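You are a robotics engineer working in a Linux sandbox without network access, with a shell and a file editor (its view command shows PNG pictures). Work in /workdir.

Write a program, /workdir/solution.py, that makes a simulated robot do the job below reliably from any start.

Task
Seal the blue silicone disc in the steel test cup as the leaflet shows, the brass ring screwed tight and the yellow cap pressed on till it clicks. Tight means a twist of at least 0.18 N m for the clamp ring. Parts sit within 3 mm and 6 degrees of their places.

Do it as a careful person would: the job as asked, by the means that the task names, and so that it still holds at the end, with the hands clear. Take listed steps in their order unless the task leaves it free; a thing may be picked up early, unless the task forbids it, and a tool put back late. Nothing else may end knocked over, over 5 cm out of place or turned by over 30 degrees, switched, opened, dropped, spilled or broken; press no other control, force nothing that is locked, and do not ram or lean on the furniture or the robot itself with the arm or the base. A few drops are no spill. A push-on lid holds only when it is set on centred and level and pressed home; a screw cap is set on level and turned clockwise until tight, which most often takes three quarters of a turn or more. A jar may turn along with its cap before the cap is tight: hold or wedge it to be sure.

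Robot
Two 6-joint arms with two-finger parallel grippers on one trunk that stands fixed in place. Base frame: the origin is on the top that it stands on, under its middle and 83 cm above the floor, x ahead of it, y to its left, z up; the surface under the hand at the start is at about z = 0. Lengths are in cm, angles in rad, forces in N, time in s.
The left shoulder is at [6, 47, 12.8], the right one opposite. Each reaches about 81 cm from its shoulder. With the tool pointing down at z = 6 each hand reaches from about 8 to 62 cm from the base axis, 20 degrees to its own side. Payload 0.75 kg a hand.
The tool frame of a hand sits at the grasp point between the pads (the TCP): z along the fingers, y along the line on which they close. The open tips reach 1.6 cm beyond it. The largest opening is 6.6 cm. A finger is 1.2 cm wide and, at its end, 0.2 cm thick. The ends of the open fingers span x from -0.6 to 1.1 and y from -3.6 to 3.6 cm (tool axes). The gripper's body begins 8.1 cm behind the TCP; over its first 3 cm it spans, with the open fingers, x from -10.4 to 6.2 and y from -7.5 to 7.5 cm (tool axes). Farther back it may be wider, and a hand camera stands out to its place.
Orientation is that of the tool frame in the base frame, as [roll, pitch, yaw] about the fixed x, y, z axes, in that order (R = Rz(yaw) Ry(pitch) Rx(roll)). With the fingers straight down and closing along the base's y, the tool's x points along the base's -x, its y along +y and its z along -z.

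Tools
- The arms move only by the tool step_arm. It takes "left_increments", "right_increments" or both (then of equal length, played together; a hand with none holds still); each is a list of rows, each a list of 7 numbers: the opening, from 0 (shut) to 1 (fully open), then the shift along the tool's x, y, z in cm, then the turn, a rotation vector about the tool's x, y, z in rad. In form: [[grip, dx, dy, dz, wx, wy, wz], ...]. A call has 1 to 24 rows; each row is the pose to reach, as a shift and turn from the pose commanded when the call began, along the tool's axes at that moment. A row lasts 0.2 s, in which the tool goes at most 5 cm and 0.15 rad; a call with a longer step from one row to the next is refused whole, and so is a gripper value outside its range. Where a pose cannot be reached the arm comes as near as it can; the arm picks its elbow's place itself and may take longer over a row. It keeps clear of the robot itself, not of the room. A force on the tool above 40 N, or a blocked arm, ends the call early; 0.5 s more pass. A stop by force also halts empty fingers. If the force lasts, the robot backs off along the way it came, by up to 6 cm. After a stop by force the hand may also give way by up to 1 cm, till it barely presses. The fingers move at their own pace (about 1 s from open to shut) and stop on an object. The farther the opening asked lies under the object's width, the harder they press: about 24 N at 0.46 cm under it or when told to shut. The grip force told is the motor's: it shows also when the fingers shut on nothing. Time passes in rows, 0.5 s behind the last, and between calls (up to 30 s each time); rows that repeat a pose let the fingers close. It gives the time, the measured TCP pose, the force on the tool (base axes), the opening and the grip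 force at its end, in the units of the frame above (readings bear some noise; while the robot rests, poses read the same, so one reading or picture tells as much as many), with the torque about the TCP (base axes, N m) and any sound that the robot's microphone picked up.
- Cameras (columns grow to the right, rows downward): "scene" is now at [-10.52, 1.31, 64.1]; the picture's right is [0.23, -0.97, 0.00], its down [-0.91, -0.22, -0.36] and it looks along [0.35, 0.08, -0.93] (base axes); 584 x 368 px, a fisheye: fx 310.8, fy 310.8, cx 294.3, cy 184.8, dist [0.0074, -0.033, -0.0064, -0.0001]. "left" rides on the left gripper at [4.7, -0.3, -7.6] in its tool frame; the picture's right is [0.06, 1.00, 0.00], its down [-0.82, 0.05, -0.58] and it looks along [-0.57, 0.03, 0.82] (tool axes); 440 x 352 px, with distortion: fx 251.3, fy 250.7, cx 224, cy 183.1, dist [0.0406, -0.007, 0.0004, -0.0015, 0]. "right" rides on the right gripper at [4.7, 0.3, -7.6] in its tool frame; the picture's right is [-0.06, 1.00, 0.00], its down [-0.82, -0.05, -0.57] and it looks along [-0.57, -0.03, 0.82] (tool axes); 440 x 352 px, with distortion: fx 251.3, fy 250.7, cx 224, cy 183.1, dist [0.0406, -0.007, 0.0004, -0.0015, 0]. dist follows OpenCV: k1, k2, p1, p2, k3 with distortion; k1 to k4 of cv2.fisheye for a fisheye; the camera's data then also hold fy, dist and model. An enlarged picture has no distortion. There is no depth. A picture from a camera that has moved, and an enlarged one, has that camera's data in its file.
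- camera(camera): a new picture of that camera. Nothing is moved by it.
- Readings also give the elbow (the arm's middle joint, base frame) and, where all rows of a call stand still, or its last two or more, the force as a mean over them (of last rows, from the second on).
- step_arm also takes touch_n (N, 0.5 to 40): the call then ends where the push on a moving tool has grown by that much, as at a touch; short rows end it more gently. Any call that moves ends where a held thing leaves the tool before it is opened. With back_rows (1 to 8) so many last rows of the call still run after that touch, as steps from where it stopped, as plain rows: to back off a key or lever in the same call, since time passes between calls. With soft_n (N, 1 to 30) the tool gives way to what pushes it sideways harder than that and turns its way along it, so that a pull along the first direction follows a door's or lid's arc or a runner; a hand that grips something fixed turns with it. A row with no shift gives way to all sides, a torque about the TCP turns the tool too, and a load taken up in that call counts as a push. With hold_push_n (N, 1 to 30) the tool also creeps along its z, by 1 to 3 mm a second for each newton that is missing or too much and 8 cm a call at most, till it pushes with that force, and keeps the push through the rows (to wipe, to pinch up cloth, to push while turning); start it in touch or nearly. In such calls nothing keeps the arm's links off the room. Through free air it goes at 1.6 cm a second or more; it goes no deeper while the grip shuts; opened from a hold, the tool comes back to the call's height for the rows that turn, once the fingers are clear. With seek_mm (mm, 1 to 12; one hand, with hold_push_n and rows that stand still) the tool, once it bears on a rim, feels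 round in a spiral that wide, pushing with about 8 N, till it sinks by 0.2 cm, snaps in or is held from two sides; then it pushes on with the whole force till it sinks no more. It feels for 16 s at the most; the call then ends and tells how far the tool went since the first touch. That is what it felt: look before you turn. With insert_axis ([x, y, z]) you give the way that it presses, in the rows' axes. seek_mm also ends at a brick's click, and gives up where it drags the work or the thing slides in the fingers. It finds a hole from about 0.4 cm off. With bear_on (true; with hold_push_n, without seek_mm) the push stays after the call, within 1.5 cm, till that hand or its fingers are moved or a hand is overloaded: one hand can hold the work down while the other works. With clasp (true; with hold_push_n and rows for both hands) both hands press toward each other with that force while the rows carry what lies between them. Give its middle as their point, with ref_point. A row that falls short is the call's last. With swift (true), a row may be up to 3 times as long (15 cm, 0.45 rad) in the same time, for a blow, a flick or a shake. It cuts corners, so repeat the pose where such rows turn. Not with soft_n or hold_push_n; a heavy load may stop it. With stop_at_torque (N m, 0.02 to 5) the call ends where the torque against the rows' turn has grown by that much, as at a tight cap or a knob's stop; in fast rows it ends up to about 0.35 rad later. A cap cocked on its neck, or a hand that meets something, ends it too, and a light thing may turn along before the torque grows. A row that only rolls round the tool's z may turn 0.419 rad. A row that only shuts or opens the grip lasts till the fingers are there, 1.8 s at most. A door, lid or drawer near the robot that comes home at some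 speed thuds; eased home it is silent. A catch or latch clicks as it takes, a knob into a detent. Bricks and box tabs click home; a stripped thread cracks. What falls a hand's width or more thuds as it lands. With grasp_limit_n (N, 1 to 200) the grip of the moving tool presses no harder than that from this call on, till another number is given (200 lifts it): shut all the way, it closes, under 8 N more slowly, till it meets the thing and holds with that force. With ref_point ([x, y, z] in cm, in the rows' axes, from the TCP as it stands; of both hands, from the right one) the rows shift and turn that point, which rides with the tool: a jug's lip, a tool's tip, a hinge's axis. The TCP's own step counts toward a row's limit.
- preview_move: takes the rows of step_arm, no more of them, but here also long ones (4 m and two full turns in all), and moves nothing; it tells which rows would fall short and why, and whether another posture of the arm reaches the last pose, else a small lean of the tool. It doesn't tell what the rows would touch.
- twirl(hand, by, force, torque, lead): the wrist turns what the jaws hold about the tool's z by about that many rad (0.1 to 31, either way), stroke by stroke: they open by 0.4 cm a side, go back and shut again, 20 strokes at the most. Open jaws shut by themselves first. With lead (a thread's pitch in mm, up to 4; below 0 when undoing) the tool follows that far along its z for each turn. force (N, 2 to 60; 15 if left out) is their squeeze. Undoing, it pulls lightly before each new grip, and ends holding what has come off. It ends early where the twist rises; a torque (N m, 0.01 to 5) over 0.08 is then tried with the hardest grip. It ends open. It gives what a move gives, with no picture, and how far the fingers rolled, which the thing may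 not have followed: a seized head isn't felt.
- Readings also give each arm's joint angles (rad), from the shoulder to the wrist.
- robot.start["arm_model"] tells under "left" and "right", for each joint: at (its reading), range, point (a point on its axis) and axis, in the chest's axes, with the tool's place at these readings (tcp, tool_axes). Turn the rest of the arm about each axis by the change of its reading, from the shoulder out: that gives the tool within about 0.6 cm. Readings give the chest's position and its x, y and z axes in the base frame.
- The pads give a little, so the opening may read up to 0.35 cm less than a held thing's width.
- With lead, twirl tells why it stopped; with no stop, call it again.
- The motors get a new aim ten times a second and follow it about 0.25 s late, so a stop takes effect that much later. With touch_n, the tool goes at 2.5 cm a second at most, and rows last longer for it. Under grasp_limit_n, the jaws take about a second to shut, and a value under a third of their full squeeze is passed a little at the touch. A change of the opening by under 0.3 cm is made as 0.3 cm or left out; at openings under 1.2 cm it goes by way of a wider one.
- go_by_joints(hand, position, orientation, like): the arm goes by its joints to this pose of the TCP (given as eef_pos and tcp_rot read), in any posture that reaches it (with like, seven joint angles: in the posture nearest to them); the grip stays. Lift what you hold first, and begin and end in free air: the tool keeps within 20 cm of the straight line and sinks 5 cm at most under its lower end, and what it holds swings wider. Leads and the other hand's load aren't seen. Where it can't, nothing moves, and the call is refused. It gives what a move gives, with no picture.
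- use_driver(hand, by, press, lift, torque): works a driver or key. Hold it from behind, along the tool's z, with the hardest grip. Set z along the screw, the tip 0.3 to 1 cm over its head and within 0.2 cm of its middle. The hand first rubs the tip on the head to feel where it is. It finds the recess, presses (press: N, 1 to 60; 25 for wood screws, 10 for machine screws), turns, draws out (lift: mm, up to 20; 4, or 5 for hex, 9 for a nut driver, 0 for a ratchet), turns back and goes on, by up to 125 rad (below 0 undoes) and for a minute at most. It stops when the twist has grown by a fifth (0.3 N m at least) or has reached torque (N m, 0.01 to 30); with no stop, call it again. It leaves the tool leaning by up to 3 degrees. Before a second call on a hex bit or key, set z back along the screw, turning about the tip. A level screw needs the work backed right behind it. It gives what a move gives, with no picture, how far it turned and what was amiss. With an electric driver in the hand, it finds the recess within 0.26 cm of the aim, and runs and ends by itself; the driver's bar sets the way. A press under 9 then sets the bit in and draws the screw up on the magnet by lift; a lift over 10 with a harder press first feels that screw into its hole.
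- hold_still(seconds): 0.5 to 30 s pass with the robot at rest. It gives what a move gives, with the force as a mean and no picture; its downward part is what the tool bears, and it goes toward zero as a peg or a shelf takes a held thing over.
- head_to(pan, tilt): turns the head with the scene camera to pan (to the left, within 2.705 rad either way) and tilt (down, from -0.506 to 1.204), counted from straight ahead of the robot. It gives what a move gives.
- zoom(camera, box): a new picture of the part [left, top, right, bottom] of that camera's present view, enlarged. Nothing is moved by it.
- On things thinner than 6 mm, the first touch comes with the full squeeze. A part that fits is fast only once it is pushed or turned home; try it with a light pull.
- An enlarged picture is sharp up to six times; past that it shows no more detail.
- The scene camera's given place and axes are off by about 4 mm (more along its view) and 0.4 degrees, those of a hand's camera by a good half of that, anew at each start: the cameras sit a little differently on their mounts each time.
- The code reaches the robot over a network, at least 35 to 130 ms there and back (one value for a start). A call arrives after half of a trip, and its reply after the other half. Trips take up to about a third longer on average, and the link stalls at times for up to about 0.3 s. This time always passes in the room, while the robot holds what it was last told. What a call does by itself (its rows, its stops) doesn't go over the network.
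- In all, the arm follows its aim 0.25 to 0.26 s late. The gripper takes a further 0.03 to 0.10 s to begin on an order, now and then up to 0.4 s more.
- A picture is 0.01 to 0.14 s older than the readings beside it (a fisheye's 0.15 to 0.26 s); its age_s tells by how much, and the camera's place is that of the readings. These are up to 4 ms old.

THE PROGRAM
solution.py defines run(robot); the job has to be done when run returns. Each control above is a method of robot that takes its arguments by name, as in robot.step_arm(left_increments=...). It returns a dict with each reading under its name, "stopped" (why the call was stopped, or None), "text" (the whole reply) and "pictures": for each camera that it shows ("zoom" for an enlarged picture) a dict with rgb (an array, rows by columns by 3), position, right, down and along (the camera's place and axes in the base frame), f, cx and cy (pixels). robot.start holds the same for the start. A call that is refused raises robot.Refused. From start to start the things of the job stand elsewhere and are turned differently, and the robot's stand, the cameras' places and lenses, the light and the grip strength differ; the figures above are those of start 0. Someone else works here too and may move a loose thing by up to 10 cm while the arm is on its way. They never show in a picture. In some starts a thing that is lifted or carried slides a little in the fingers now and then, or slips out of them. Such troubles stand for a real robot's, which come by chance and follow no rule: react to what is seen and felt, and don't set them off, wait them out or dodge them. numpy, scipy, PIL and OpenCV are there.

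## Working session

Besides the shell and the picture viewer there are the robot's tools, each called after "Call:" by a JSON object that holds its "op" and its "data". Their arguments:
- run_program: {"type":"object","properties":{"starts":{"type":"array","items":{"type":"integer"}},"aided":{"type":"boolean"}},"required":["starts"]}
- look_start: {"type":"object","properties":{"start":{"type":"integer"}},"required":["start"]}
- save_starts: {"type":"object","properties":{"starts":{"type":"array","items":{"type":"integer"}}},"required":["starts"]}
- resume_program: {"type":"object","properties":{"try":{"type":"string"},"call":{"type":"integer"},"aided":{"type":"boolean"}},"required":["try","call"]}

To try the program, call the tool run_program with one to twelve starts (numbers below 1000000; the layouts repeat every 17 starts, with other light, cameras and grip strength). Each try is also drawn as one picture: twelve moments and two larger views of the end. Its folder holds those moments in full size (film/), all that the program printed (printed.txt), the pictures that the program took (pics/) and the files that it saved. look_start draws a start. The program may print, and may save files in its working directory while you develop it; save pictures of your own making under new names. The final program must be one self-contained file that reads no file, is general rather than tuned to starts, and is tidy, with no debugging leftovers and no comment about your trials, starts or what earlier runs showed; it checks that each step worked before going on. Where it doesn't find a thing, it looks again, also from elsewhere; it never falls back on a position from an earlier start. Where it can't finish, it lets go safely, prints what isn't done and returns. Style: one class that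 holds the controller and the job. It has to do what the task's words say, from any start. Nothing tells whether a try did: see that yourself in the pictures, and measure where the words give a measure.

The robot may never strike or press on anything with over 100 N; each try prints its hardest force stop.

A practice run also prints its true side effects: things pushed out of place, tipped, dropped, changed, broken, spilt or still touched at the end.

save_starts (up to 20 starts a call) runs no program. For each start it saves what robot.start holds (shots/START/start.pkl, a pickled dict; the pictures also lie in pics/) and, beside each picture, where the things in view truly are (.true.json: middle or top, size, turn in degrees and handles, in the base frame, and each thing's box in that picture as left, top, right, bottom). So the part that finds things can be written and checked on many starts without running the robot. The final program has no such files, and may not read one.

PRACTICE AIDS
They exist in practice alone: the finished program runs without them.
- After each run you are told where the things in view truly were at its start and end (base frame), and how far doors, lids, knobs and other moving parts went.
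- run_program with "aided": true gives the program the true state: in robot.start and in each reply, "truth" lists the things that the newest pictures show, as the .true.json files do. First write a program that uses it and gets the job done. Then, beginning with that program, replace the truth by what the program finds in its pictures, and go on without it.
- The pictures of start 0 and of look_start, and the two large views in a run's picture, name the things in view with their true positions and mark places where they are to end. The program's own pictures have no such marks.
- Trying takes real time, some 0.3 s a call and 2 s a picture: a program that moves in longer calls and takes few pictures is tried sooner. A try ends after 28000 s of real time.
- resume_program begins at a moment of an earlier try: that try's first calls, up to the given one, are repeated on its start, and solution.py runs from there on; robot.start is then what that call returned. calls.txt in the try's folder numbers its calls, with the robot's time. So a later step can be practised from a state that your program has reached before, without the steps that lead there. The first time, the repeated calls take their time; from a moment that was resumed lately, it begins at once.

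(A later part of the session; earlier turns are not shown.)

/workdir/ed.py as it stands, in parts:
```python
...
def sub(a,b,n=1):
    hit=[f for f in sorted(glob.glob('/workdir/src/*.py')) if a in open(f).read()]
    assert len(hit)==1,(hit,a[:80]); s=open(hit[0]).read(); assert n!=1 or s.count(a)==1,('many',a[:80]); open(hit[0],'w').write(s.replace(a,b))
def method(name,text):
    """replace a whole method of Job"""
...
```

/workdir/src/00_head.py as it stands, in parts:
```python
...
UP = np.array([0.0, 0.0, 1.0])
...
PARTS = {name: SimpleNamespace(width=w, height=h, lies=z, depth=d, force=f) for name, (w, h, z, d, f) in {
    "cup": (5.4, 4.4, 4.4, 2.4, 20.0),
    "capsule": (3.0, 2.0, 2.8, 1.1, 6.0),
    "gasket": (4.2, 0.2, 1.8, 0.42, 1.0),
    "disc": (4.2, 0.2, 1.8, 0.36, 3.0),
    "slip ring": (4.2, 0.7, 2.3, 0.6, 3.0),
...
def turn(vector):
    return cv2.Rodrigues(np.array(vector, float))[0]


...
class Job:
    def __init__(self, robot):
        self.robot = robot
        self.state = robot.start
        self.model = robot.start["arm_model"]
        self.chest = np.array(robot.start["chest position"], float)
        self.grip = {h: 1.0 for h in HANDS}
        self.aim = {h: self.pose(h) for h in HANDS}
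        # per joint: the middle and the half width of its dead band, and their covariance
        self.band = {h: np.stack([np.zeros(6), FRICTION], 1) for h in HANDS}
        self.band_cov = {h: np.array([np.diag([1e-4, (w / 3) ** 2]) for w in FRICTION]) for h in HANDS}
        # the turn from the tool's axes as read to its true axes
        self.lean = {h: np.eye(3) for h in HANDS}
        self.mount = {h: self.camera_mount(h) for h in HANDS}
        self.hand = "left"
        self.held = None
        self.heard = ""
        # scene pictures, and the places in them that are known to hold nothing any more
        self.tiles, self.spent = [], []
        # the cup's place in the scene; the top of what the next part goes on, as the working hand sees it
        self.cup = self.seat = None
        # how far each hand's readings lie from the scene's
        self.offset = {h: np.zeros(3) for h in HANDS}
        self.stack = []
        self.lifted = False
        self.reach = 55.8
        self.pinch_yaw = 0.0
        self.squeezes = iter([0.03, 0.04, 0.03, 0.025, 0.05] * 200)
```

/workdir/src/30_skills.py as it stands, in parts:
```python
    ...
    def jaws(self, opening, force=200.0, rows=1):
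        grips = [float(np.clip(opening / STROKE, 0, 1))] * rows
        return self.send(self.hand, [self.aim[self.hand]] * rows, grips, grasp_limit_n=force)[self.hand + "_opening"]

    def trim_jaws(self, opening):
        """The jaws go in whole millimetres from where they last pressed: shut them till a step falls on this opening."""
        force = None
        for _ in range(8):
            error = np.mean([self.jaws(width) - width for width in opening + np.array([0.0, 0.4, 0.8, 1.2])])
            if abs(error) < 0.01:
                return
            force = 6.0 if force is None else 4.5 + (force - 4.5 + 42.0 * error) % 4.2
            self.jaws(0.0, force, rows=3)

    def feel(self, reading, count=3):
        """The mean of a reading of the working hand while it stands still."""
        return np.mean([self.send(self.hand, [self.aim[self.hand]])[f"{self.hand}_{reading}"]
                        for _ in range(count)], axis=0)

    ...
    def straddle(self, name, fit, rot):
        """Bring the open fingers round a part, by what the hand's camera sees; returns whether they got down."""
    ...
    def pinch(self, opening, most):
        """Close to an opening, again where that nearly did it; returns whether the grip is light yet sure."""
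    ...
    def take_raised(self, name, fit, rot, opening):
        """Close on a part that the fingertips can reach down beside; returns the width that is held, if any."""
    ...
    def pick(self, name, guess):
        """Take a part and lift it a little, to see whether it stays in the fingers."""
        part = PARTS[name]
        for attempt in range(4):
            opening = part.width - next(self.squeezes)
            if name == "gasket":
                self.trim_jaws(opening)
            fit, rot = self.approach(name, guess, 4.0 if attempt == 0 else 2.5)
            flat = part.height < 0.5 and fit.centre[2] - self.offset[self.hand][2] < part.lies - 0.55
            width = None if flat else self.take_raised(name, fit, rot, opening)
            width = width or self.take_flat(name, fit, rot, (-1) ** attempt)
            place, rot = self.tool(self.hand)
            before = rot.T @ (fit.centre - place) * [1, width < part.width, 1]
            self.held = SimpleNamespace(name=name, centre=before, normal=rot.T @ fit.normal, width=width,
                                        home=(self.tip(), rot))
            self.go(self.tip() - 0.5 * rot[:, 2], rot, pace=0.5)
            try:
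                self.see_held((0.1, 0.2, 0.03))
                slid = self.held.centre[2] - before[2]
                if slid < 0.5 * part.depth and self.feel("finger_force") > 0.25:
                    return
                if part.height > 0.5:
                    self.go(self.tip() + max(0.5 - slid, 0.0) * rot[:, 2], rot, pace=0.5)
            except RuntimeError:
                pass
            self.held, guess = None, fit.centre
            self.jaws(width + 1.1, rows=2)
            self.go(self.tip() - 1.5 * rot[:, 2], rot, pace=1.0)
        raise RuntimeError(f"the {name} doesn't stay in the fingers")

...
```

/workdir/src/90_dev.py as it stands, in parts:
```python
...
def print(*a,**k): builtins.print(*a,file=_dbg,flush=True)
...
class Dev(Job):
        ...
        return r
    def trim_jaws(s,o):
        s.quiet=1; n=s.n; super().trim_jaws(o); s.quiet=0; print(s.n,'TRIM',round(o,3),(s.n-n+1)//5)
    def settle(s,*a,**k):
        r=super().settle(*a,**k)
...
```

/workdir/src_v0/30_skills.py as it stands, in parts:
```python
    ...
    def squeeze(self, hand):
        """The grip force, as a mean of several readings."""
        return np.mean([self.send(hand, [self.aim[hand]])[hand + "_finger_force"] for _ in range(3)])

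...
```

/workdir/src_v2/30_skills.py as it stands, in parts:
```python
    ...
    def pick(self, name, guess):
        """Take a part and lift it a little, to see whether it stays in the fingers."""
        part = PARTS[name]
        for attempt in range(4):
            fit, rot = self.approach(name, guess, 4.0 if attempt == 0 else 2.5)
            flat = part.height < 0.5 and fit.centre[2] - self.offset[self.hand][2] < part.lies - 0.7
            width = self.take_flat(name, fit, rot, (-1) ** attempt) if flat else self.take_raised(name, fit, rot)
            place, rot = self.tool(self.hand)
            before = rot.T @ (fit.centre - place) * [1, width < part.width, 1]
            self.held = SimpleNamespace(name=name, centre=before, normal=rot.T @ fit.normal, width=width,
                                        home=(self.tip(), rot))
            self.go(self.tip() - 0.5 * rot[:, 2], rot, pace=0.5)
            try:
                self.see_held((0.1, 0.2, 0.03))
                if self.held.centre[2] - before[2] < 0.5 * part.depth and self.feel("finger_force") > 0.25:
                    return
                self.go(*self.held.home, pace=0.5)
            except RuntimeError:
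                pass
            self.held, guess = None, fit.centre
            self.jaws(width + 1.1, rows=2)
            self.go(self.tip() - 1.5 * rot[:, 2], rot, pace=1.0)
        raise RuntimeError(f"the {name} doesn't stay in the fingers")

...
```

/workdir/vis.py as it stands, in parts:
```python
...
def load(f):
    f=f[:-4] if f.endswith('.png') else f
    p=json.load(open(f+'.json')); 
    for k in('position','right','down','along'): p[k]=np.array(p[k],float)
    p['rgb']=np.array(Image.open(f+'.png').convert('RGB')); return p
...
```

View /tmp/a.png

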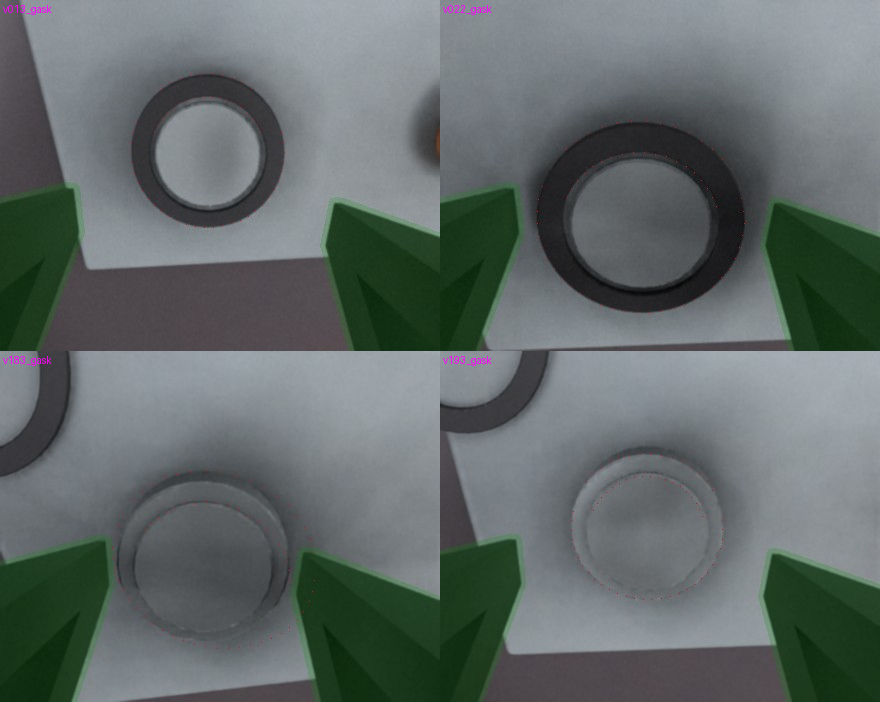

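```bash
cd /workdir && cat > jw.py <<'E'
import pickle,sys,numpy as np,glob
for run in sys.argv[1:]:
  for d in sorted(glob.glob(f'runs/{run}*')):
    L=pickle.load(open(d+'/log.pkl','rb')); print('##',d)
    prev=L[0]['r']; pa=None
    for e in L[1:]:
        r=e['r']
        if 'left_opening' not in r: continue
        for h in ('left','right'):
            k=e['kw'].get(h+'_increments')
            if k and 'grasp_limit_n' in e['kw']:
                a=k[-1][0]*6.6
                if 3.5<a<4.35: print(e['n'],h[0],'prev %.2f(a%.2f) ask %.3f rows %d -> %.2f F %.1f dt %.2f d %.3f'%(prev[h+'_opening'],pa or 0,a,len(k),r[h+'_opening'],r[h+'_finger_force'],r['time']-prev['time'],a-prev[h+'_opening']), r.get('stopped') or '')
                pa=a
        prev=r
E
python3 jw.py 052 | head -130
```

```text
## runs/052_start35
20 l prev 4.59(a4.60) ask 4.100 rows 2 -> 4.11 F 0.1 dt 1.10 d -0.490 
22 l prev 4.53(a4.51) ask 4.010 rows 2 -> 4.11 F 2.7 dt 1.60 d -0.520 
24 l prev 4.50(a4.51) ask 4.110 rows 2 -> 4.11 F 0.1 dt 1.00 d -0.390 
43 l prev 4.62(a4.60) ask 4.100 rows 2 -> 4.08 F 23.8 dt 1.30 d -0.520 stopped in row 2 (left hand): the held thing left the tool; the commanded pose is now the measured one
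45 l prev 4.50(a4.48) ask 3.880 rows 2 -> 4.14 F 9.5 dt 1.10 d -0.620 
47 l prev 4.53(a4.54) ask 4.140 rows 2 -> 4.17 F 1.5 dt 1.00 d -0.390 
67 l prev 4.56(a4.60) ask 4.100 rows 2 -> 4.17 F 2.1 dt 1.20 d -0.460 
69 l prev 4.56(a4.57) ask 3.870 rows 2 -> 4.14 F 10.0 dt 1.10 d -0.690 
71 l prev 4.53(a4.54) ask 4.140 rows 2 -> 4.17 F 1.8 dt 0.90 d -0.390 
90 l prev 4.56(a4.60) ask 4.100 rows 2 -> 4.14 F 1.2 dt 1.00 d -0.460 
92 l prev 4.53(a4.54) ask 4.040 rows 2 -> 4.14 F 2.7 dt 1.00 d -0.490 
94 l prev 4.53(a4.54) ask 4.140 rows 2 -> 4.14 F 0.7 dt 0.90 d -0.390 
119 l prev 4.56(a4.60) ask 4.100 rows 2 -> 4.17 F 2.3 dt 1.10 d -0.460 
121 l prev 4.56(a4.57) ask 3.970 rows 2 -> 4.14 F 4.8 dt 1.10 d -0.590 
123 l prev 4.53(a4.54) ask 4.140 rows 2 -> 4.08 F 23.3 dt 0.90 d -0.390 
145 l prev 4.56(a4.60) ask 4.100 rows 2 -> 4.17 F 2.0 dt 1.10 d -0.460 
147 l prev 4.59(a4.57) ask 3.870 rows 2 -> 4.14 F 11.0 dt 1.10 d -0.720 
149 l prev 4.53(a4.54) ask 4.140 rows 2 -> 4.20 F 1.8 dt 1.40 d -0.390 
169 l prev 4.65(a4.60) ask 4.100 rows 2 -> 4.17 F 3.8 dt 1.10 d -0.550 
171 l prev 4.56(a4.57) ask 4.070 rows 2 -> 4.17 F 3.4 dt 1.60 d -0.490 
173 l prev 4.56(a4.57) ask 4.170 rows 2 -> 4.20 F 0.3 dt 5.70 d -0.390 
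198 l prev 4.59(a4.60) ask 4.100 rows 2 -> 4.17 F 1.8 dt 1.20 d -0.490 
200 l prev 4.56(a4.57) ask 3.970 rows 2 -> 4.14 F 4.7 dt 1.20 d -0.590 
202 l prev 4.56(a4.54) ask 4.140 rows 2 -> 4.17 F 0.5 dt 5.70 d -0.420 
223 l prev 4.56(a4.60) ask 4.100 rows 2 -> 4.11 F 1.2 dt 1.40 d -0.460 
225 l prev 4.50(a4.51) ask 3.810 rows 2 -> 4.08 F 12.0 dt 1.10 d -0.690 
227 l prev 4.50(a4.48) ask 4.080 rows 2 -> 4.05 F 23.0 dt 1.00 d -0.420 
247 l prev 4.62(a4.60) ask 4.100 rows 2 -> 4.08 F 23.4 dt 1.50 d -0.520 stopped in row 2 (left hand): the held thing left the tool; the commanded pose is now the measured one
249 l prev 4.50(a4.48) ask 3.980 rows 2 -> 4.14 F 6.5 dt 1.10 d -0.520 
251 l prev 4.53(a4.54) ask 4.140 rows 2 -> 4.17 F 0.9 dt 1.10 d -0.390 
270 l prev 4.59(a4.60) ask 4.100 rows 2 -> 4.17 F 2.0 dt 1.10 d -0.490 
272 l prev 4.56(a4.57) ask 3.970 rows 2 -> 4.14 F 7.1 dt 1.10 d -0.590 
274 l prev 4.53(a4.54) ask 4.140 rows 2 -> 4.17 F 0.9 dt 0.90 d -0.390 
297 l prev 4.59(a4.60) ask 4.100 rows 2 -> 4.17 F 2.3 dt 1.40 d -0.490 
299 l prev 4.59(a4.57) ask 3.870 rows 2 -> 4.14 F 11.1 dt 1.20 d -0.720 
301 l prev 4.53(a4.54) ask 4.140 rows 2 -> 4.20 F 1.2 dt 0.90 d -0.390 
326 l prev 4.62(a4.60) ask 4.100 rows 2 -> 4.17 F 2.9 dt 1.50 d -0.520 
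328 l prev 4.56(a4.57) ask 4.070 rows 2 -> 4.17 F 3.6 dt 1.70 d -0.490 
330 l prev 4.56(a4.57) ask 4.170 rows 2 -> 4.20 F 0.3 dt 5.70 d -0.390 
351 l prev 4.59(a4.60) ask 4.100 rows 2 -> 4.17 F 1.7 dt 1.20 d -0.490 
353 l prev 4.56(a4.57) ask 3.970 rows 2 -> 4.14 F 4.4 dt 1.10 d -0.590 
355 l prev 4.53(a4.54) ask 4.140 rows 2 -> 4.17 F 1.0 dt 1.00 d -0.390 
375 l prev 4.56(a4.60) ask 4.100 rows 2 -> 4.14 F 1.3 dt 1.40 d -0.460 
377 l prev 4.56(a4.54) ask 3.840 rows 2 -> 4.08 F 11.5 dt 1.00 d -0.720 
379 l prev 4.50(a4.48) ask 4.080 rows 2 -> 4.05 F 24.2 dt 1.30 d -0.420 stopped in row 2 (left hand): the held thing left the tool; the commanded pose is now the measured one
## runs/052_start42
24 l prev 4.61(a4.60) ask 4.100 rows 2 -> 4.07 F 31.1 dt 1.20 d -0.510 stopped in row 2 (left hand): the held thing left the tool; the commanded pose is now the measured one
26 l prev 4.46(a4.47) ask 3.970 rows 2 -> 4.10 F 9.3 dt 1.20 d -0.490 
28 l prev 4.50(a4.50) ask 4.100 rows 2 -> 4.03 F 30.9 dt 1.10 d -0.400 stopped in row 2 (left hand): the held thing left the tool; the commanded pose is now the measured one
50 l prev 4.57(a4.60) ask 4.100 rows 2 -> 4.14 F 1.9 dt 1.00 d -0.470 
52 l prev 4.54(a4.54) ask 3.940 rows 2 -> 4.10 F 9.3 dt 1.50 d -0.600 
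54 l prev 4.50(a4.50) ask 4.100 rows 2 -> 4.03 F 31.0 dt 1.60 d -0.400 stopped in row 2 (left hand): the held thing left the tool; the commanded pose is now the measured one
76 l prev 4.64(a4.60) ask 4.100 rows 2 -> 4.07 F 30.7 dt 1.00 d -0.540 
78 l prev 4.46(a4.47) ask 3.770 rows 2 -> 4.10 F 21.1 dt 1.20 d -0.690 
80 l prev 4.50(a4.50) ask 4.100 rows 2 -> 4.07 F 30.9 dt 1.00 d -0.400 
102 l prev 4.64(a4.60) ask 4.100 rows 2 -> 4.07 F 30.7 dt 1.40 d -0.540 stopped in row 2 (left hand): the held thing left the tool; the commanded pose is now the measured one
104 l prev 4.46(a4.47) ask 3.970 rows 2 -> 4.14 F 9.1 dt 1.50 d -0.490 
106 l prev 4.54(a4.54) ask 4.140 rows 2 -> 4.18 F 1.3 dt 5.80 d -0.400 
125 l prev 4.57(a4.60) ask 4.100 rows 2 -> 4.18 F 3.4 dt 1.20 d -0.470 
127 l prev 4.57(a4.58) ask 3.980 rows 2 -> 4.14 F 8.7 dt 1.30 d -0.590 
129 l prev 4.54(a4.54) ask 4.140 rows 2 -> 4.18 F 1.8 dt 1.00 d -0.400 
150 l prev 4.57(a4.60) ask 4.100 rows 2 -> 4.10 F 1.4 dt 1.20 d -0.470 
152 l prev 4.54(a4.50) ask 3.800 rows 2 -> 4.07 F 15.5 dt 1.40 d -0.740 
154 l prev 4.46(a4.47) ask 4.070 rows 2 -> 4.10 F 1.1 dt 1.00 d -0.390 
173 l prev 4.61(a4.60) ask 4.100 rows 2 -> 4.07 F 30.6 dt 1.30 d -0.510 stopped in row 2 (left hand): the held thing left the tool; the commanded pose is now the measured one
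175 l prev 4.46(a4.47) ask 3.970 rows 2 -> 4.10 F 9.3 dt 1.40 d -0.490 
177 l prev 4.54(a4.50) ask 4.100 rows 2 -> 4.07 F 30.9 dt 1.30 d -0.440 stopped in row 2 (left hand): the held thing left the tool; the commanded pose is now the measured one
## runs/052_start43
21 l prev 4.59(a4.60) ask 4.100 rows 2 -> 4.13 F 0.1 dt 1.20 d -0.490 
23 l prev 4.51(a4.53) ask 4.030 rows 2 -> 4.10 F 3.0 dt 1.00 d -0.480 
25 l prev 4.51(a4.50) ask 4.100 rows 2 -> 4.13 F 0.9 dt 5.70 d -0.410 
49 l prev 4.62(a4.60) ask 4.100 rows 2 -> 4.13 F 0.6 dt 1.00 d -0.520 
51 l prev 4.51(a4.53) ask 3.930 rows 2 -> 4.10 F 5.6 dt 1.10 d -0.580 
53 l prev 4.51(a4.50) ask 4.100 rows 2 -> 4.13 F 0.8 dt 1.00 d -0.410 
76 l prev 4.62(a4.60) ask 4.100 rows 2 -> 4.08 F 31.0 dt 1.40 d -0.520 stopped in row 2 (left hand): the held thing left the tool; the commanded pose is now the measured one
78 l prev 4.48(a4.48) ask 3.780 rows 2 -> 4.10 F 16.3 dt 1.20 d -0.700 
80 l prev 4.51(a4.50) ask 4.100 rows 2 -> 4.08 F 31.4 dt 1.40 d -0.410 stopped in row 2 (left hand): the held thing left the tool; the commanded pose is now the measured one
101 l prev 4.59(a4.60) ask 4.100 rows 2 -> 4.13 F 2.6 dt 1.10 d -0.490 
103 l prev 4.54(a4.53) ask 4.030 rows 2 -> 4.13 F 3.7 dt 1.70 d -0.510 
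105 l prev 4.51(a4.53) ask 4.130 rows 2 -> 4.13 F 0.8 dt 0.90 d -0.380 
126 l prev 4.64(a4.60) ask 4.100 rows 2 -> 4.05 F 31.1 dt 1.60 d -0.540 stopped in row 2 (left hand): the held thing left the tool; the commanded pose is now the measured one
128 l prev 4.46(a4.45) ask 3.850 rows 2 -> 4.08 F 9.7 dt 1.20 d -0.610 
130 l prev 4.48(a4.48) ask 4.080 rows 2 -> 4.10 F 0.3 dt 1.10 d -0.400 
151 l prev 4.62(a4.60) ask 4.100 rows 2 -> 4.08 F 30.5 dt 1.30 d -0.520 stopped in row 2 (left hand): the held thing left the tool; the commanded pose is now the measured one
153 l prev 4.48(a4.48) ask 3.780 rows 2 -> 4.10 F 15.3 dt 1.20 d -0.700 
155 l prev 4.51(a4.50) ask 4.100 rows 2 -> 4.19 F 2.1 dt 1.10 d -0.410 
176 l prev 4.59(a4.60) ask 4.100 rows 2 -> 4.13 F 2.0 dt 1.10 d -0.490 
178 l prev 4.54(a4.53) ask 4.030 rows 2 -> 4.13 F 3.8 dt 1.70 d -0.510 
180 l prev 4.51(a4.53) ask 4.130 rows 2 -> 4.13 F 0.5 dt 0.90 d -0.380 
207 l prev 4.64(a4.60) ask 4.100 rows 2 -> 4.08 F 31.4 dt 1.30 d -0.540 stopped in row 2 (left hand): the held thing left the tool; the commanded pose is now the measured one
209 l prev 4.48(a4.48) ask 3.880 rows 2 -> 4.13 F 12.7 dt 1.20 d -0.600 
211 l prev 4.51(a4.53) ask 4.130 rows 2 -> 4.19 F 1.7 dt 1.00 d -0.380 
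234 l prev 4.59(a4.60) ask 4.100 rows 2 -> 4.13 F 1.5 dt 1.20 d -0.490 
236 l prev 4.51(a4.53) ask 3.830 rows 2 -> 4.08 F 9.5 dt 1.20 d -0.680 
238 l prev 4.48(a4.48) ask 4.080 rows 2 -> 4.10 F 1.4 dt 0.90 d -0.400 
261 l prev 4.62(a4.60) ask 4.100 rows 2 -> 4.08 F 30.8 dt 1.00 d -0.520 
263 l prev 4.48(a4.48) ask 3.980 rows 2 -> 4.16 F 5.9 dt 1.20 d -0.500 
265 l prev 4.56(a4.56) ask 4.160 rows 2 -> 4.19 F 1.2 dt 1.00 d -0.400 
286 l prev 4.59(a4.60) ask 4.100 rows 2 -> 4.13 F 1.3 dt 1.10 d -0.490 
288 l prev 4.51(a4.53) ask 3.930 rows 2 -> 4.10 F 6.0 dt 1.20 d -0.580 
290 l prev 4.51(a4.50) ask 4.100 rows 2 -> 4.05 F 30.4 dt 1.70 d -0.410 stopped in row 2 (left hand): the held thing left the tool; the commanded pose is now the measured one
313 l prev 4.56(a4.60) ask 4.100 rows 2 -> 4.16 F 3.7 dt 1.20 d -0.460 
315 l prev 4.56(a4.56) ask 3.860 rows 2 -> 4.13 F 12.6 dt 1.10 d -0.700 
317 l prev 4.51(a4.53) ask 4.130 rows 2 -> 4.16 F 1.7 dt 1.00 d -0.380 
346 l prev 4.62(a4.60) ask 4.100 rows 2 -> 4.08 F 30.6 dt 1.20 d -0.520 stopped in row 2 (left hand): the held thing left the tool; the commanded pose is now the measured one
348 l prev 4.48(a4.48) ask 3.980 rows 2 -> 4.13 F 5.6 dt 1.00 d -0.500 
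350 l prev 4.54(a4.53) ask 4.130 rows 2 -> 4.16 F 0.9 dt 5.80 d -0.410 
377 l prev 4.56(a4.60) ask 4.100 rows 2 -> 4.13 F 1.6 dt 1.20 d -0.460 
379 l prev 4.51(a4.53) ask 3.930 rows 2 -> 4.10 F 6.1 dt 1.60 d -0.580 
381 l prev 4.51(a4.50) ask 4.100 rows 2 -> 4.13 F 0.8 dt 1.00 d -0.410 
409 l prev 4.62(a4.60) ask 4.100 rows 2 -> 4.13 F 0.1 dt 1.10 d -0.520 
411 l prev 4.54(a4.53) ask 3.830 rows 2 -> 4.08 F 12.8 dt 1.20 d -0.710 
413 l prev 4.48(a4.48) ask 4.080 rows 2 -> 4.10 F 1.7 dt 1.40 d -0.400 
```

```bash
cd /workdir && grep -n "def pinch" -A28 src_v2/30_skills.py; python3 jw.py 048 | cut -c1-120 | head -120
```

```text
137:    def pinch(self, part):
138-        """Close on a soft part by its width, again where that nearly did it, till the grip is light yet sure."""
139-        for squeeze, limit, near in ((0.0, 200.0, (0.15, 3.0)), (0.1, 1.0, (0.0, 1.5))):
140-            misses = 0
141-            for _ in range(6):
142-                self.jaws(part.width + 0.6)
143-                self.jaws(part.width - squeeze, limit, rows=2)
144-                force = self.state[self.hand + "_finger_force"]
145-                if 0.15 < force < part.force + 0.3 and 0.35 < self.feel("finger_force") < part.force:
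146-                    return True
147-                misses += not near[0] <= force <= near[1]
148-                if misses > (squeeze == 0):
149-                    break
150-        return False
151-
152-    def take_raised(self, name, fit, rot):
153-        """Close on a part that the fingertips can reach down beside; returns the width that is held."""
154-        part = PARTS[name]
155-        if name != "gasket":
156-            self.straddle(name, fit, rot)
157-            self.jaws(0.0, part.force, rows=8)
158-            return part.width
159-        for _ in range(10):
160-            self.straddle(name, fit, rot @ turn(self.pinch_yaw * UP))
161-            if self.pinch(part):
162-                return part.width
163-            self.jaws(part.width + 1.1, rows=2)
164-            self.pinch_yaw = (self.pinch_yaw + 0.147 + 0.196) % 0.393 - 0.196
165-        raise RuntimeError("the gasket can't be held lightly enough")
## runs/048_start18
60 l prev 2.88(a0.00) ask 3.700 rows 3 -> 3.67 F 0.0 dt 1.70 d 0.820 
73 l prev 4.75(a4.80) ask 4.200 rows 2 -> 4.18 F 0.1 dt 1.20 d -0.550 
75 l prev 4.75(a4.80) ask 4.200 rows 2 -> 4.18 F 0.1 dt 1.20 d -0.550 
77 l prev 4.75(a4.80) ask 4.100 rows 2 -> 4.14 F 0.6 dt 1.20 d -0.650 
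82 l prev 4.82(a4.80) ask 4.100 rows 2 -> 4.14 F 0.6 dt 1.10 d -0.720 
147 l prev 4.79(a4.80) ask 4.200 rows 2 -> 4.21 F 0.1 dt 1.20 d -0.590 
149 l prev 4.79(a4.80) ask 4.200 rows 2 -> 4.21 F 0.0 dt 1.20 d -0.590 
151 l prev 4.79(a4.80) ask 4.100 rows 2 -> 4.14 F 0.6 dt 1.10 d -0.690 
## runs/048_start20
66 l prev 2.88(a0.00) ask 3.700 rows 3 -> 3.66 F 0.1 dt 1.70 d 0.820 
80 l prev 4.77(a4.80) ask 4.200 rows 2 -> 4.19 F 0.1 dt 1.20 d -0.570 
82 l prev 4.80(a4.80) ask 4.200 rows 2 -> 4.19 F 0.5 dt 1.20 d -0.600 
87 l prev 4.80(a4.80) ask 4.200 rows 2 -> 4.19 F 0.0 dt 1.20 d -0.600 
89 l prev 4.80(a4.80) ask 4.100 rows 2 -> 4.15 F 12.3 dt 1.20 d -0.700 
98 l prev 4.84(a4.80) ask 4.200 rows 2 -> 4.15 F 0.2 dt 1.20 d -0.640 
166 l prev 4.74(a4.80) ask 4.200 rows 2 -> 4.15 F 0.3 dt 1.10 d -0.540 
171 l prev 4.77(a4.80) ask 4.200 rows 2 -> 4.19 F 0.2 dt 1.20 d -0.570 
176 l prev 4.77(a4.80) ask 4.200 rows 2 -> 4.19 F 0.0 dt 1.20 d -0.570 
178 l prev 4.77(a4.80) ask 4.200 rows 2 -> 4.19 F 0.0 dt 1.20 d -0.570 
180 l prev 4.77(a4.80) ask 4.100 rows 2 -> 4.15 F 3.0 dt 1.10 d -0.670 
187 l prev 4.84(a4.80) ask 4.200 rows 2 -> 4.25 F 0.1 dt 1.20 d -0.640 
189 l prev 4.84(a4.80) ask 4.200 rows 2 -> 4.25 F 0.1 dt 1.20 d -0.640 
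191 l prev 4.84(a4.80) ask 4.100 rows 2 -> 4.06 F 30.7 dt 1.50 d -0.740 stopped in row 2 (left hand): the held thing lef
201 l prev 4.74(a4.80) ask 4.200 rows 2 -> 4.19 F 1.0 dt 1.20 d -0.540 
206 l prev 4.80(a4.80) ask 4.200 rows 2 -> 4.19 F 0.1 dt 1.00 d -0.600 
208 l prev 4.80(a4.80) ask 4.200 rows 2 -> 4.19 F 0.1 dt 1.20 d -0.600 
210 l prev 4.80(a4.80) ask 4.100 rows 2 -> 4.19 F 2.2 dt 1.20 d -0.700 
215 l prev 4.77(a4.80) ask 4.200 rows 2 -> 4.19 F 0.1 dt 1.20 d -0.570 
217 l prev 4.77(a4.80) ask 4.200 rows 2 -> 4.19 F 0.1 dt 1.20 d -0.570 
219 l prev 4.77(a4.80) ask 4.100 rows 2 -> 4.12 F 1.5 dt 1.20 d -0.670 
221 l prev 4.80(a4.80) ask 4.100 rows 2 -> 4.12 F 0.1 dt 1.40 d -0.700 
223 l prev 4.80(a4.80) ask 4.100 rows 2 -> 4.12 F 0.0 dt 1.20 d -0.700 
225 l prev 4.80(a4.80) ask 4.100 rows 2 -> 4.12 F 0.1 dt 1.30 d -0.700 
227 l prev 4.80(a4.80) ask 4.100 rows 2 -> 4.12 F 0.0 dt 1.20 d -0.700 
229 l prev 4.80(a4.80) ask 4.100 rows 2 -> 4.12 F 0.1 dt 1.20 d -0.700 
235 l prev 4.80(a4.80) ask 4.200 rows 2 -> 4.22 F 0.0 dt 1.20 d -0.600 
237 l prev 4.80(a4.80) ask 4.200 rows 2 -> 4.22 F 0.1 dt 1.30 d -0.600 
239 l prev 4.80(a4.80) ask 4.100 rows 2 -> 4.19 F 1.6 dt 1.20 d -0.700 
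250 l prev 4.77(a4.80) ask 4.200 rows 2 -> 4.19 F 0.8 dt 1.20 d -0.570 
## runs/048_start21
34 l prev 2.87(a0.00) ask 3.700 rows 3 -> 3.67 F 0.0 dt 1.70 d 0.830 
50 l prev 4.76(a4.80) ask 4.200 rows 2 -> 4.20 F 0.8 dt 1.20 d -0.560 
121 l prev 4.76(a4.80) ask 4.200 rows 2 -> 4.20 F 0.7 dt 1.20 d -0.560 
## runs/048_start22
36 l prev 2.88(a0.00) ask 3.700 rows 3 -> 3.67 F 0.1 dt 1.60 d 0.820 
51 l prev 4.78(a4.80) ask 4.200 rows 2 -> 4.18 F 0.6 dt 1.10 d -0.580 
121 l prev 4.80(a4.80) ask 4.200 rows 2 -> 4.20 F 0.0 dt 1.20 d -0.600 
123 l prev 4.80(a4.80) ask 4.200 rows 2 -> 4.20 F 0.0 dt 1.10 d -0.600 
125 l prev 4.80(a4.80) ask 4.100 rows 2 -> 4.15 F 2.0 dt 1.20 d -0.700 
132 l prev 4.75(a4.80) ask 4.200 rows 2 -> 4.20 F 0.7 dt 1.20 d -0.550 
## runs/048_start23
32 l prev 2.88(a0.00) ask 3.700 rows 3 -> 3.68 F 0.0 dt 1.70 d 0.820 
49 l prev 4.80(a4.80) ask 4.200 rows 2 -> 4.19 F 0.1 dt 1.20 d -0.600 
51 l prev 4.80(a4.80) ask 4.200 rows 2 -> 4.19 F 0.0 dt 1.20 d -0.600 
53 l prev 4.80(a4.80) ask 4.100 rows 2 -> 4.13 F 1.8 dt 1.20 d -0.700 
63 l prev 4.83(a4.80) ask 4.200 rows 2 -> 4.22 F 0.1 dt 1.20 d -0.630 
65 l prev 4.83(a4.80) ask 4.200 rows 2 -> 4.22 F 0.1 dt 1.30 d -0.630 
67 l prev 4.83(a4.80) ask 4.100 rows 2 -> 4.06 F 30.2 dt 1.40 d -0.730 stopped in row 2 (left hand): the held thing left
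79 l prev 4.74(a4.80) ask 4.200 rows 2 -> 4.19 F 1.0 dt 1.00 d -0.540 
158 l prev 4.80(a4.80) ask 4.200 rows 2 -> 4.19 F 0.0 dt 1.20 d -0.600 
160 l prev 4.80(a4.80) ask 4.200 rows 2 -> 4.19 F 0.1 dt 1.20 d -0.600 
162 l prev 4.80(a4.80) ask 4.100 rows 2 -> 4.19 F 2.1 dt 1.20 d -0.700 
170 l prev 4.77(a4.80) ask 4.200 rows 2 -> 4.19 F 0.0 dt 1.20 d -0.570 
172 l prev 4.77(a4.80) ask 4.200 rows 2 -> 4.19 F 0.1 dt 1.00 d -0.570 
174 l prev 4.77(a4.80) ask 4.100 rows 2 -> 4.13 F 1.7 dt 1.00 d -0.670 
184 l prev 4.83(a4.80) ask 4.200 rows 2 -> 4.22 F 0.3 dt 1.20 d -0.630 
189 l prev 4.83(a4.80) ask 4.200 rows 2 -> 4.22 F 0.1 dt 1.30 d -0.630 
191 l prev 4.83(a4.80) ask 4.200 rows 2 -> 4.22 F 0.1 dt 1.50 d -0.630 
193 l prev 4.83(a4.80) ask 4.100 rows 2 -> 4.16 F 1.3 dt 1.10 d -0.730 
195 l prev 4.77(a4.80) ask 4.100 rows 2 -> 4.06 F 30.7 dt 1.20 d -0.670 
203 l prev 4.77(a4.80) ask 4.200 rows 2 -> 4.19 F 0.8 dt 1.20 d -0.570 
## runs/048_start24
35 l prev 2.88(a0.00) ask 3.700 rows 3 -> 3.68 F 0.1 dt 1.80 d 0.820 
47 l prev 4.77(a4.80) ask 4.200 rows 2 -> 4.19 F 0.9 dt 1.30 d -0.570 
108 l prev 4.80(a4.80) ask 4.200 rows 2 -> 4.19 F 0.1 dt 1.20 d -0.600 
110 l prev 4.80(a4.80) ask 4.200 rows 2 -> 4.19 F 0.1 dt 1.20 d -0.600 
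112 l prev 4.80(a4.80) ask 4.100 rows 2 -> 4.16 F 2.0 dt 1.20 d -0.700 
119 l prev 4.77(a4.80) ask 4.200 rows 2 -> 4.16 F 0.1 dt 1.20 d -0.570 
121 l prev 4.77(a4.80) ask 4.200 rows 2 -> 4.16 F 0.1 dt 1.30 d -0.570 
123 l prev 4.77(a4.80) ask 4.100 rows 2 -> 4.10 F 2.2 dt 1.20 d -0.670 
132 l prev 4.80(a4.80) ask 4.200 rows 2 -> 4.22 F 0.0 dt 1.30 d -0.600 
134 l prev 4.80(a4.80) ask 4.200 rows 2 -> 4.22 F 0.1 dt 1.20 d -0.600 
136 l prev 4.80(a4.80) ask 4.100 rows 2 -> 4.19 F 2.4 dt 1.20 d -0.700 
143 l prev 4.77(a4.80) ask 4.200 rows 2 -> 4.19 F 0.0 dt 1.20 d -0.570 
145 l prev 4.77(a4.80) ask 4.200 rows 2 -> 4.19 F 0.0 dt 1.30 d -0.570 
147 l prev 4.77(a4.80) ask 4.100 rows 2 -> 4.16 F 1.9 dt 1.20 d -0.670 
152 l prev 4.86(a4.80) ask 4.200 rows 2 -> 4.26 F 0.1 dt 1.20 d -0.660 
154 l prev 4.86(a4.80) ask 4.200 rows 2 -> 4.26 F 0.0 dt 1.20 d -0.660 
156 l prev 4.86(a4.80) ask 4.100 rows 2 -> 4.06 F 30.2 dt 1.50 d -0.760 stopped in row 2 (left hand): the held thing lef
164 l prev 4.74(a4.80) ask 4.200 rows 2 -> 4.19 F 1.1 dt 1.40 d -0.540 
## runs/048_start27
37 l prev 2.88(a0.00) ask 3.700 rows 3 -> 3.68 F 0.0 dt 1.60 d 0.820 
50 l prev 4.77(a4.80) ask 4.200 rows 2 -> 4.16 F 0.0 dt 1.10 d -0.570 
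52 l prev 4.77(a4.80) ask 4.200 rows 2 -> 4.16 F 0.1 dt 1.10 d -0.570 
54 l prev 4.77(a4.80) ask 4.100 rows 2 -> 4.16 F 1.8 dt 1.10 d -0.670 
62 l prev 4.86(a4.80) ask 4.200 rows 2 -> 4.26 F 0.0 dt 1.20 d -0.660 
64 l prev 4.86(a4.80) ask 4.200 rows 2 -> 4.26 F 0.1 dt 1.20 d -0.660 
66 l prev 4.86(a4.80) ask 4.100 rows 2 -> 4.06 F 22.5 dt 1.50 d -0.760 stopped in row 2 (left hand): the held thing left
76 l prev 4.77(a4.80) ask 4.200 rows 2 -> 4.19 F 1.0 dt 1.40 d -0.570 
156 l prev 4.80(a4.80) ask 4.200 rows 2 -> 4.19 F 0.0 dt 1.20 d -0.600 
158 l prev 4.80(a4.80) ask 4.200 rows 2 -> 4.19 F 0.1 dt 1.20 d -0.600 
160 l prev 4.80(a4.80) ask 4.100 rows 2 -> 4.16 F 9.3 dt 1.20 d -0.700 
165 l prev 4.77(a4.80) ask 4.200 rows 2 -> 4.16 F 0.1 dt 1.10 d -0.570 
167 l prev 4.77(a4.80) ask 4.200 rows 2 -> 4.16 F 0.0 dt 1.10 d -0.570 
169 l prev 4.77(a4.80) ask 4.100 rows 2 -> 4.10 F 1.4 dt 1.10 d -0.670 
171 l prev 4.80(a4.80) ask 4.100 rows 2 -> 4.13 F 0.0 dt 1.10 d -0.700 
173 l prev 4.83(a4.80) ask 4.100 rows 2 -> 4.13 F 0.1 dt 1.20 d -0.730 
175 l prev 4.83(a4.80) ask 4.100 rows 2 -> 4.10 F 3.9 dt 1.40 d -0.730 
180 l prev 4.80(a4.80) ask 4.200 rows 2 -> 4.22 F 0.3 dt 1.00 d -0.600 
185 l prev 4.80(a4.80) ask 4.200 rows 2 -> 4.19 F 0.1 dt 1.20 d -0.600 
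187 l prev 4.80(a4.80) ask 4.200 rows 2 -> 4.22 F 0.3 dt 1.20 d -0.600 
## runs/048_start28
71 l prev 2.87(a0.00) ask 3.700 rows 3 -> 3.67 F 0.1 dt 1.70 d 0.830 
84 l prev 4.78(a4.80) ask 4.200 rows 2 -> 4.18 F 0.6 dt 1.20 d -0.580 
143 l prev 4.76(a4.80) ask 4.200 rows 2 -> 4.18 F 0.7 dt 1.20 d -0.560 
```

```bash
cd /workdir && cat ed.py && python3 - <<'E'
from ed import *
method('trim_jaws','')
method('pinch','''    def pinch(self, part):
        """Close on a soft part with a feather grip; returns whether it is light yet sure.

        The jaws move in whole millimetres from where they rest. Opened from a squeeze and closed by as much
        again, they press in only as far as their pads had given, which is about a seventh of that squeeze.
        """
        reached, opening = part.width, part.width - 0.1
        for _ in range(12):
            self.jaws(reached + 0.4)
            reached = self.jaws(opening, rows=2)
            force = self.state[self.hand + "_finger_force"]
            if force < 1.4 * part.force and 0.4 * part.force < self.feel("finger_force") < part.force:
                return True
            opening = reached - 0.1 if force < part.force else reached
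        return False
''')
method('take_raised','''    def take_raised(self, name, fit, rot):
        """Close on a part that the fingertips can reach down beside; returns the width that is held, if any."""
        part = PARTS[name]
        for _ in range(3):
            if not self.straddle(name, fit, rot) and part.height < 0.5:
                return None
            if name != "gasket":
                self.jaws(0.0, part.force, rows=8)
                return part.width
            if self.pinch(part):
                return part.width
            self.jaws(part.width + 1.1, rows=2)
            rot = rot @ turn(0.13 * UP)
        raise RuntimeError("the gasket can't be held lightly enough")
''')
sub('''            opening = part.width - next(self.squeezes)
            if name == "gasket":
                self.trim_jaws(opening)
''','')
sub('self.take_raised(name, fit, rot, opening)','self.take_raised(name, fit, rot)')
sub('''        self.pinch_yaw = 0.0
        self.squeezes = iter([0.03, 0.04, 0.03, 0.025, 0.05] * 200)
''','')
sub('''    def trim_jaws(s,o):
        s.quiet=1; n=s.n; super().trim_jaws(o); s.quiet=0; print(s.n,'TRIM',round(o,3),(s.n-n+1)//5)
''','')
E
grep -n "trim_jaws\|squeezes\|pinch_yaw" src/*.py; sed -n 58,72p src/30_skills.py; ./mk.sh none.py
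```

```text
import glob
def sub(a,b,n=1):
    hit=[f for f in sorted(glob.glob('/workdir/src/*.py')) if a in open(f).read()]
    assert len(hit)==1,(hit,a[:80]); s=open(hit[0]).read(); assert n!=1 or s.count(a)==1,('many',a[:80]); open(hit[0],'w').write(s.replace(a,b))
def method(name,text):
    """replace a whole method of Job"""
    import re
    for f in sorted(glob.glob('/workdir/src/[0-8]*.py')):
        s=open(f).read(); m=re.search(r'(    @staticmethod\n)?    def %s\(.*?(?=\n    (def |@|# ---)|\Z)'%name,s,re.S)
        if m:
            t=text.strip('\n')+'\n' if text else ''
            s=s[:m.start()]+t+s[m.end()+(0 if text else 1):]
            if m.end()==len(m.string) and not f.endswith('40_job.py'): s=s.rstrip('\n')+'\n\n'
            open(f,'w').write(s); return
    raise KeyError(name)
                break
            self.nudge(self.hand, miss, wrist=aside < 0.3 and abs(miss[2]) < upward)
            if self.state[self.hand + "_force"][2] > 6.0:
                self.band[self.hand] = band
                self.press(self.hand, 0.0, rows=2)
                return False
        return True

    def jaws(self, opening, force=200.0, rows=1):
        grips = [float(np.clip(opening / STROKE, 0, 1))] * rows
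        return self.send(self.hand, [self.aim[self.hand]] * rows, grips, grasp_limit_n=force)[self.hand + "_opening"]

    def feel(self, reading, count=3):
        """The mean of a reading of the working hand while it stands still."""
        return np.mean([self.send(self.hand, [self.aim[self.hand]])[f"{self.hand}_{reading}"]
```

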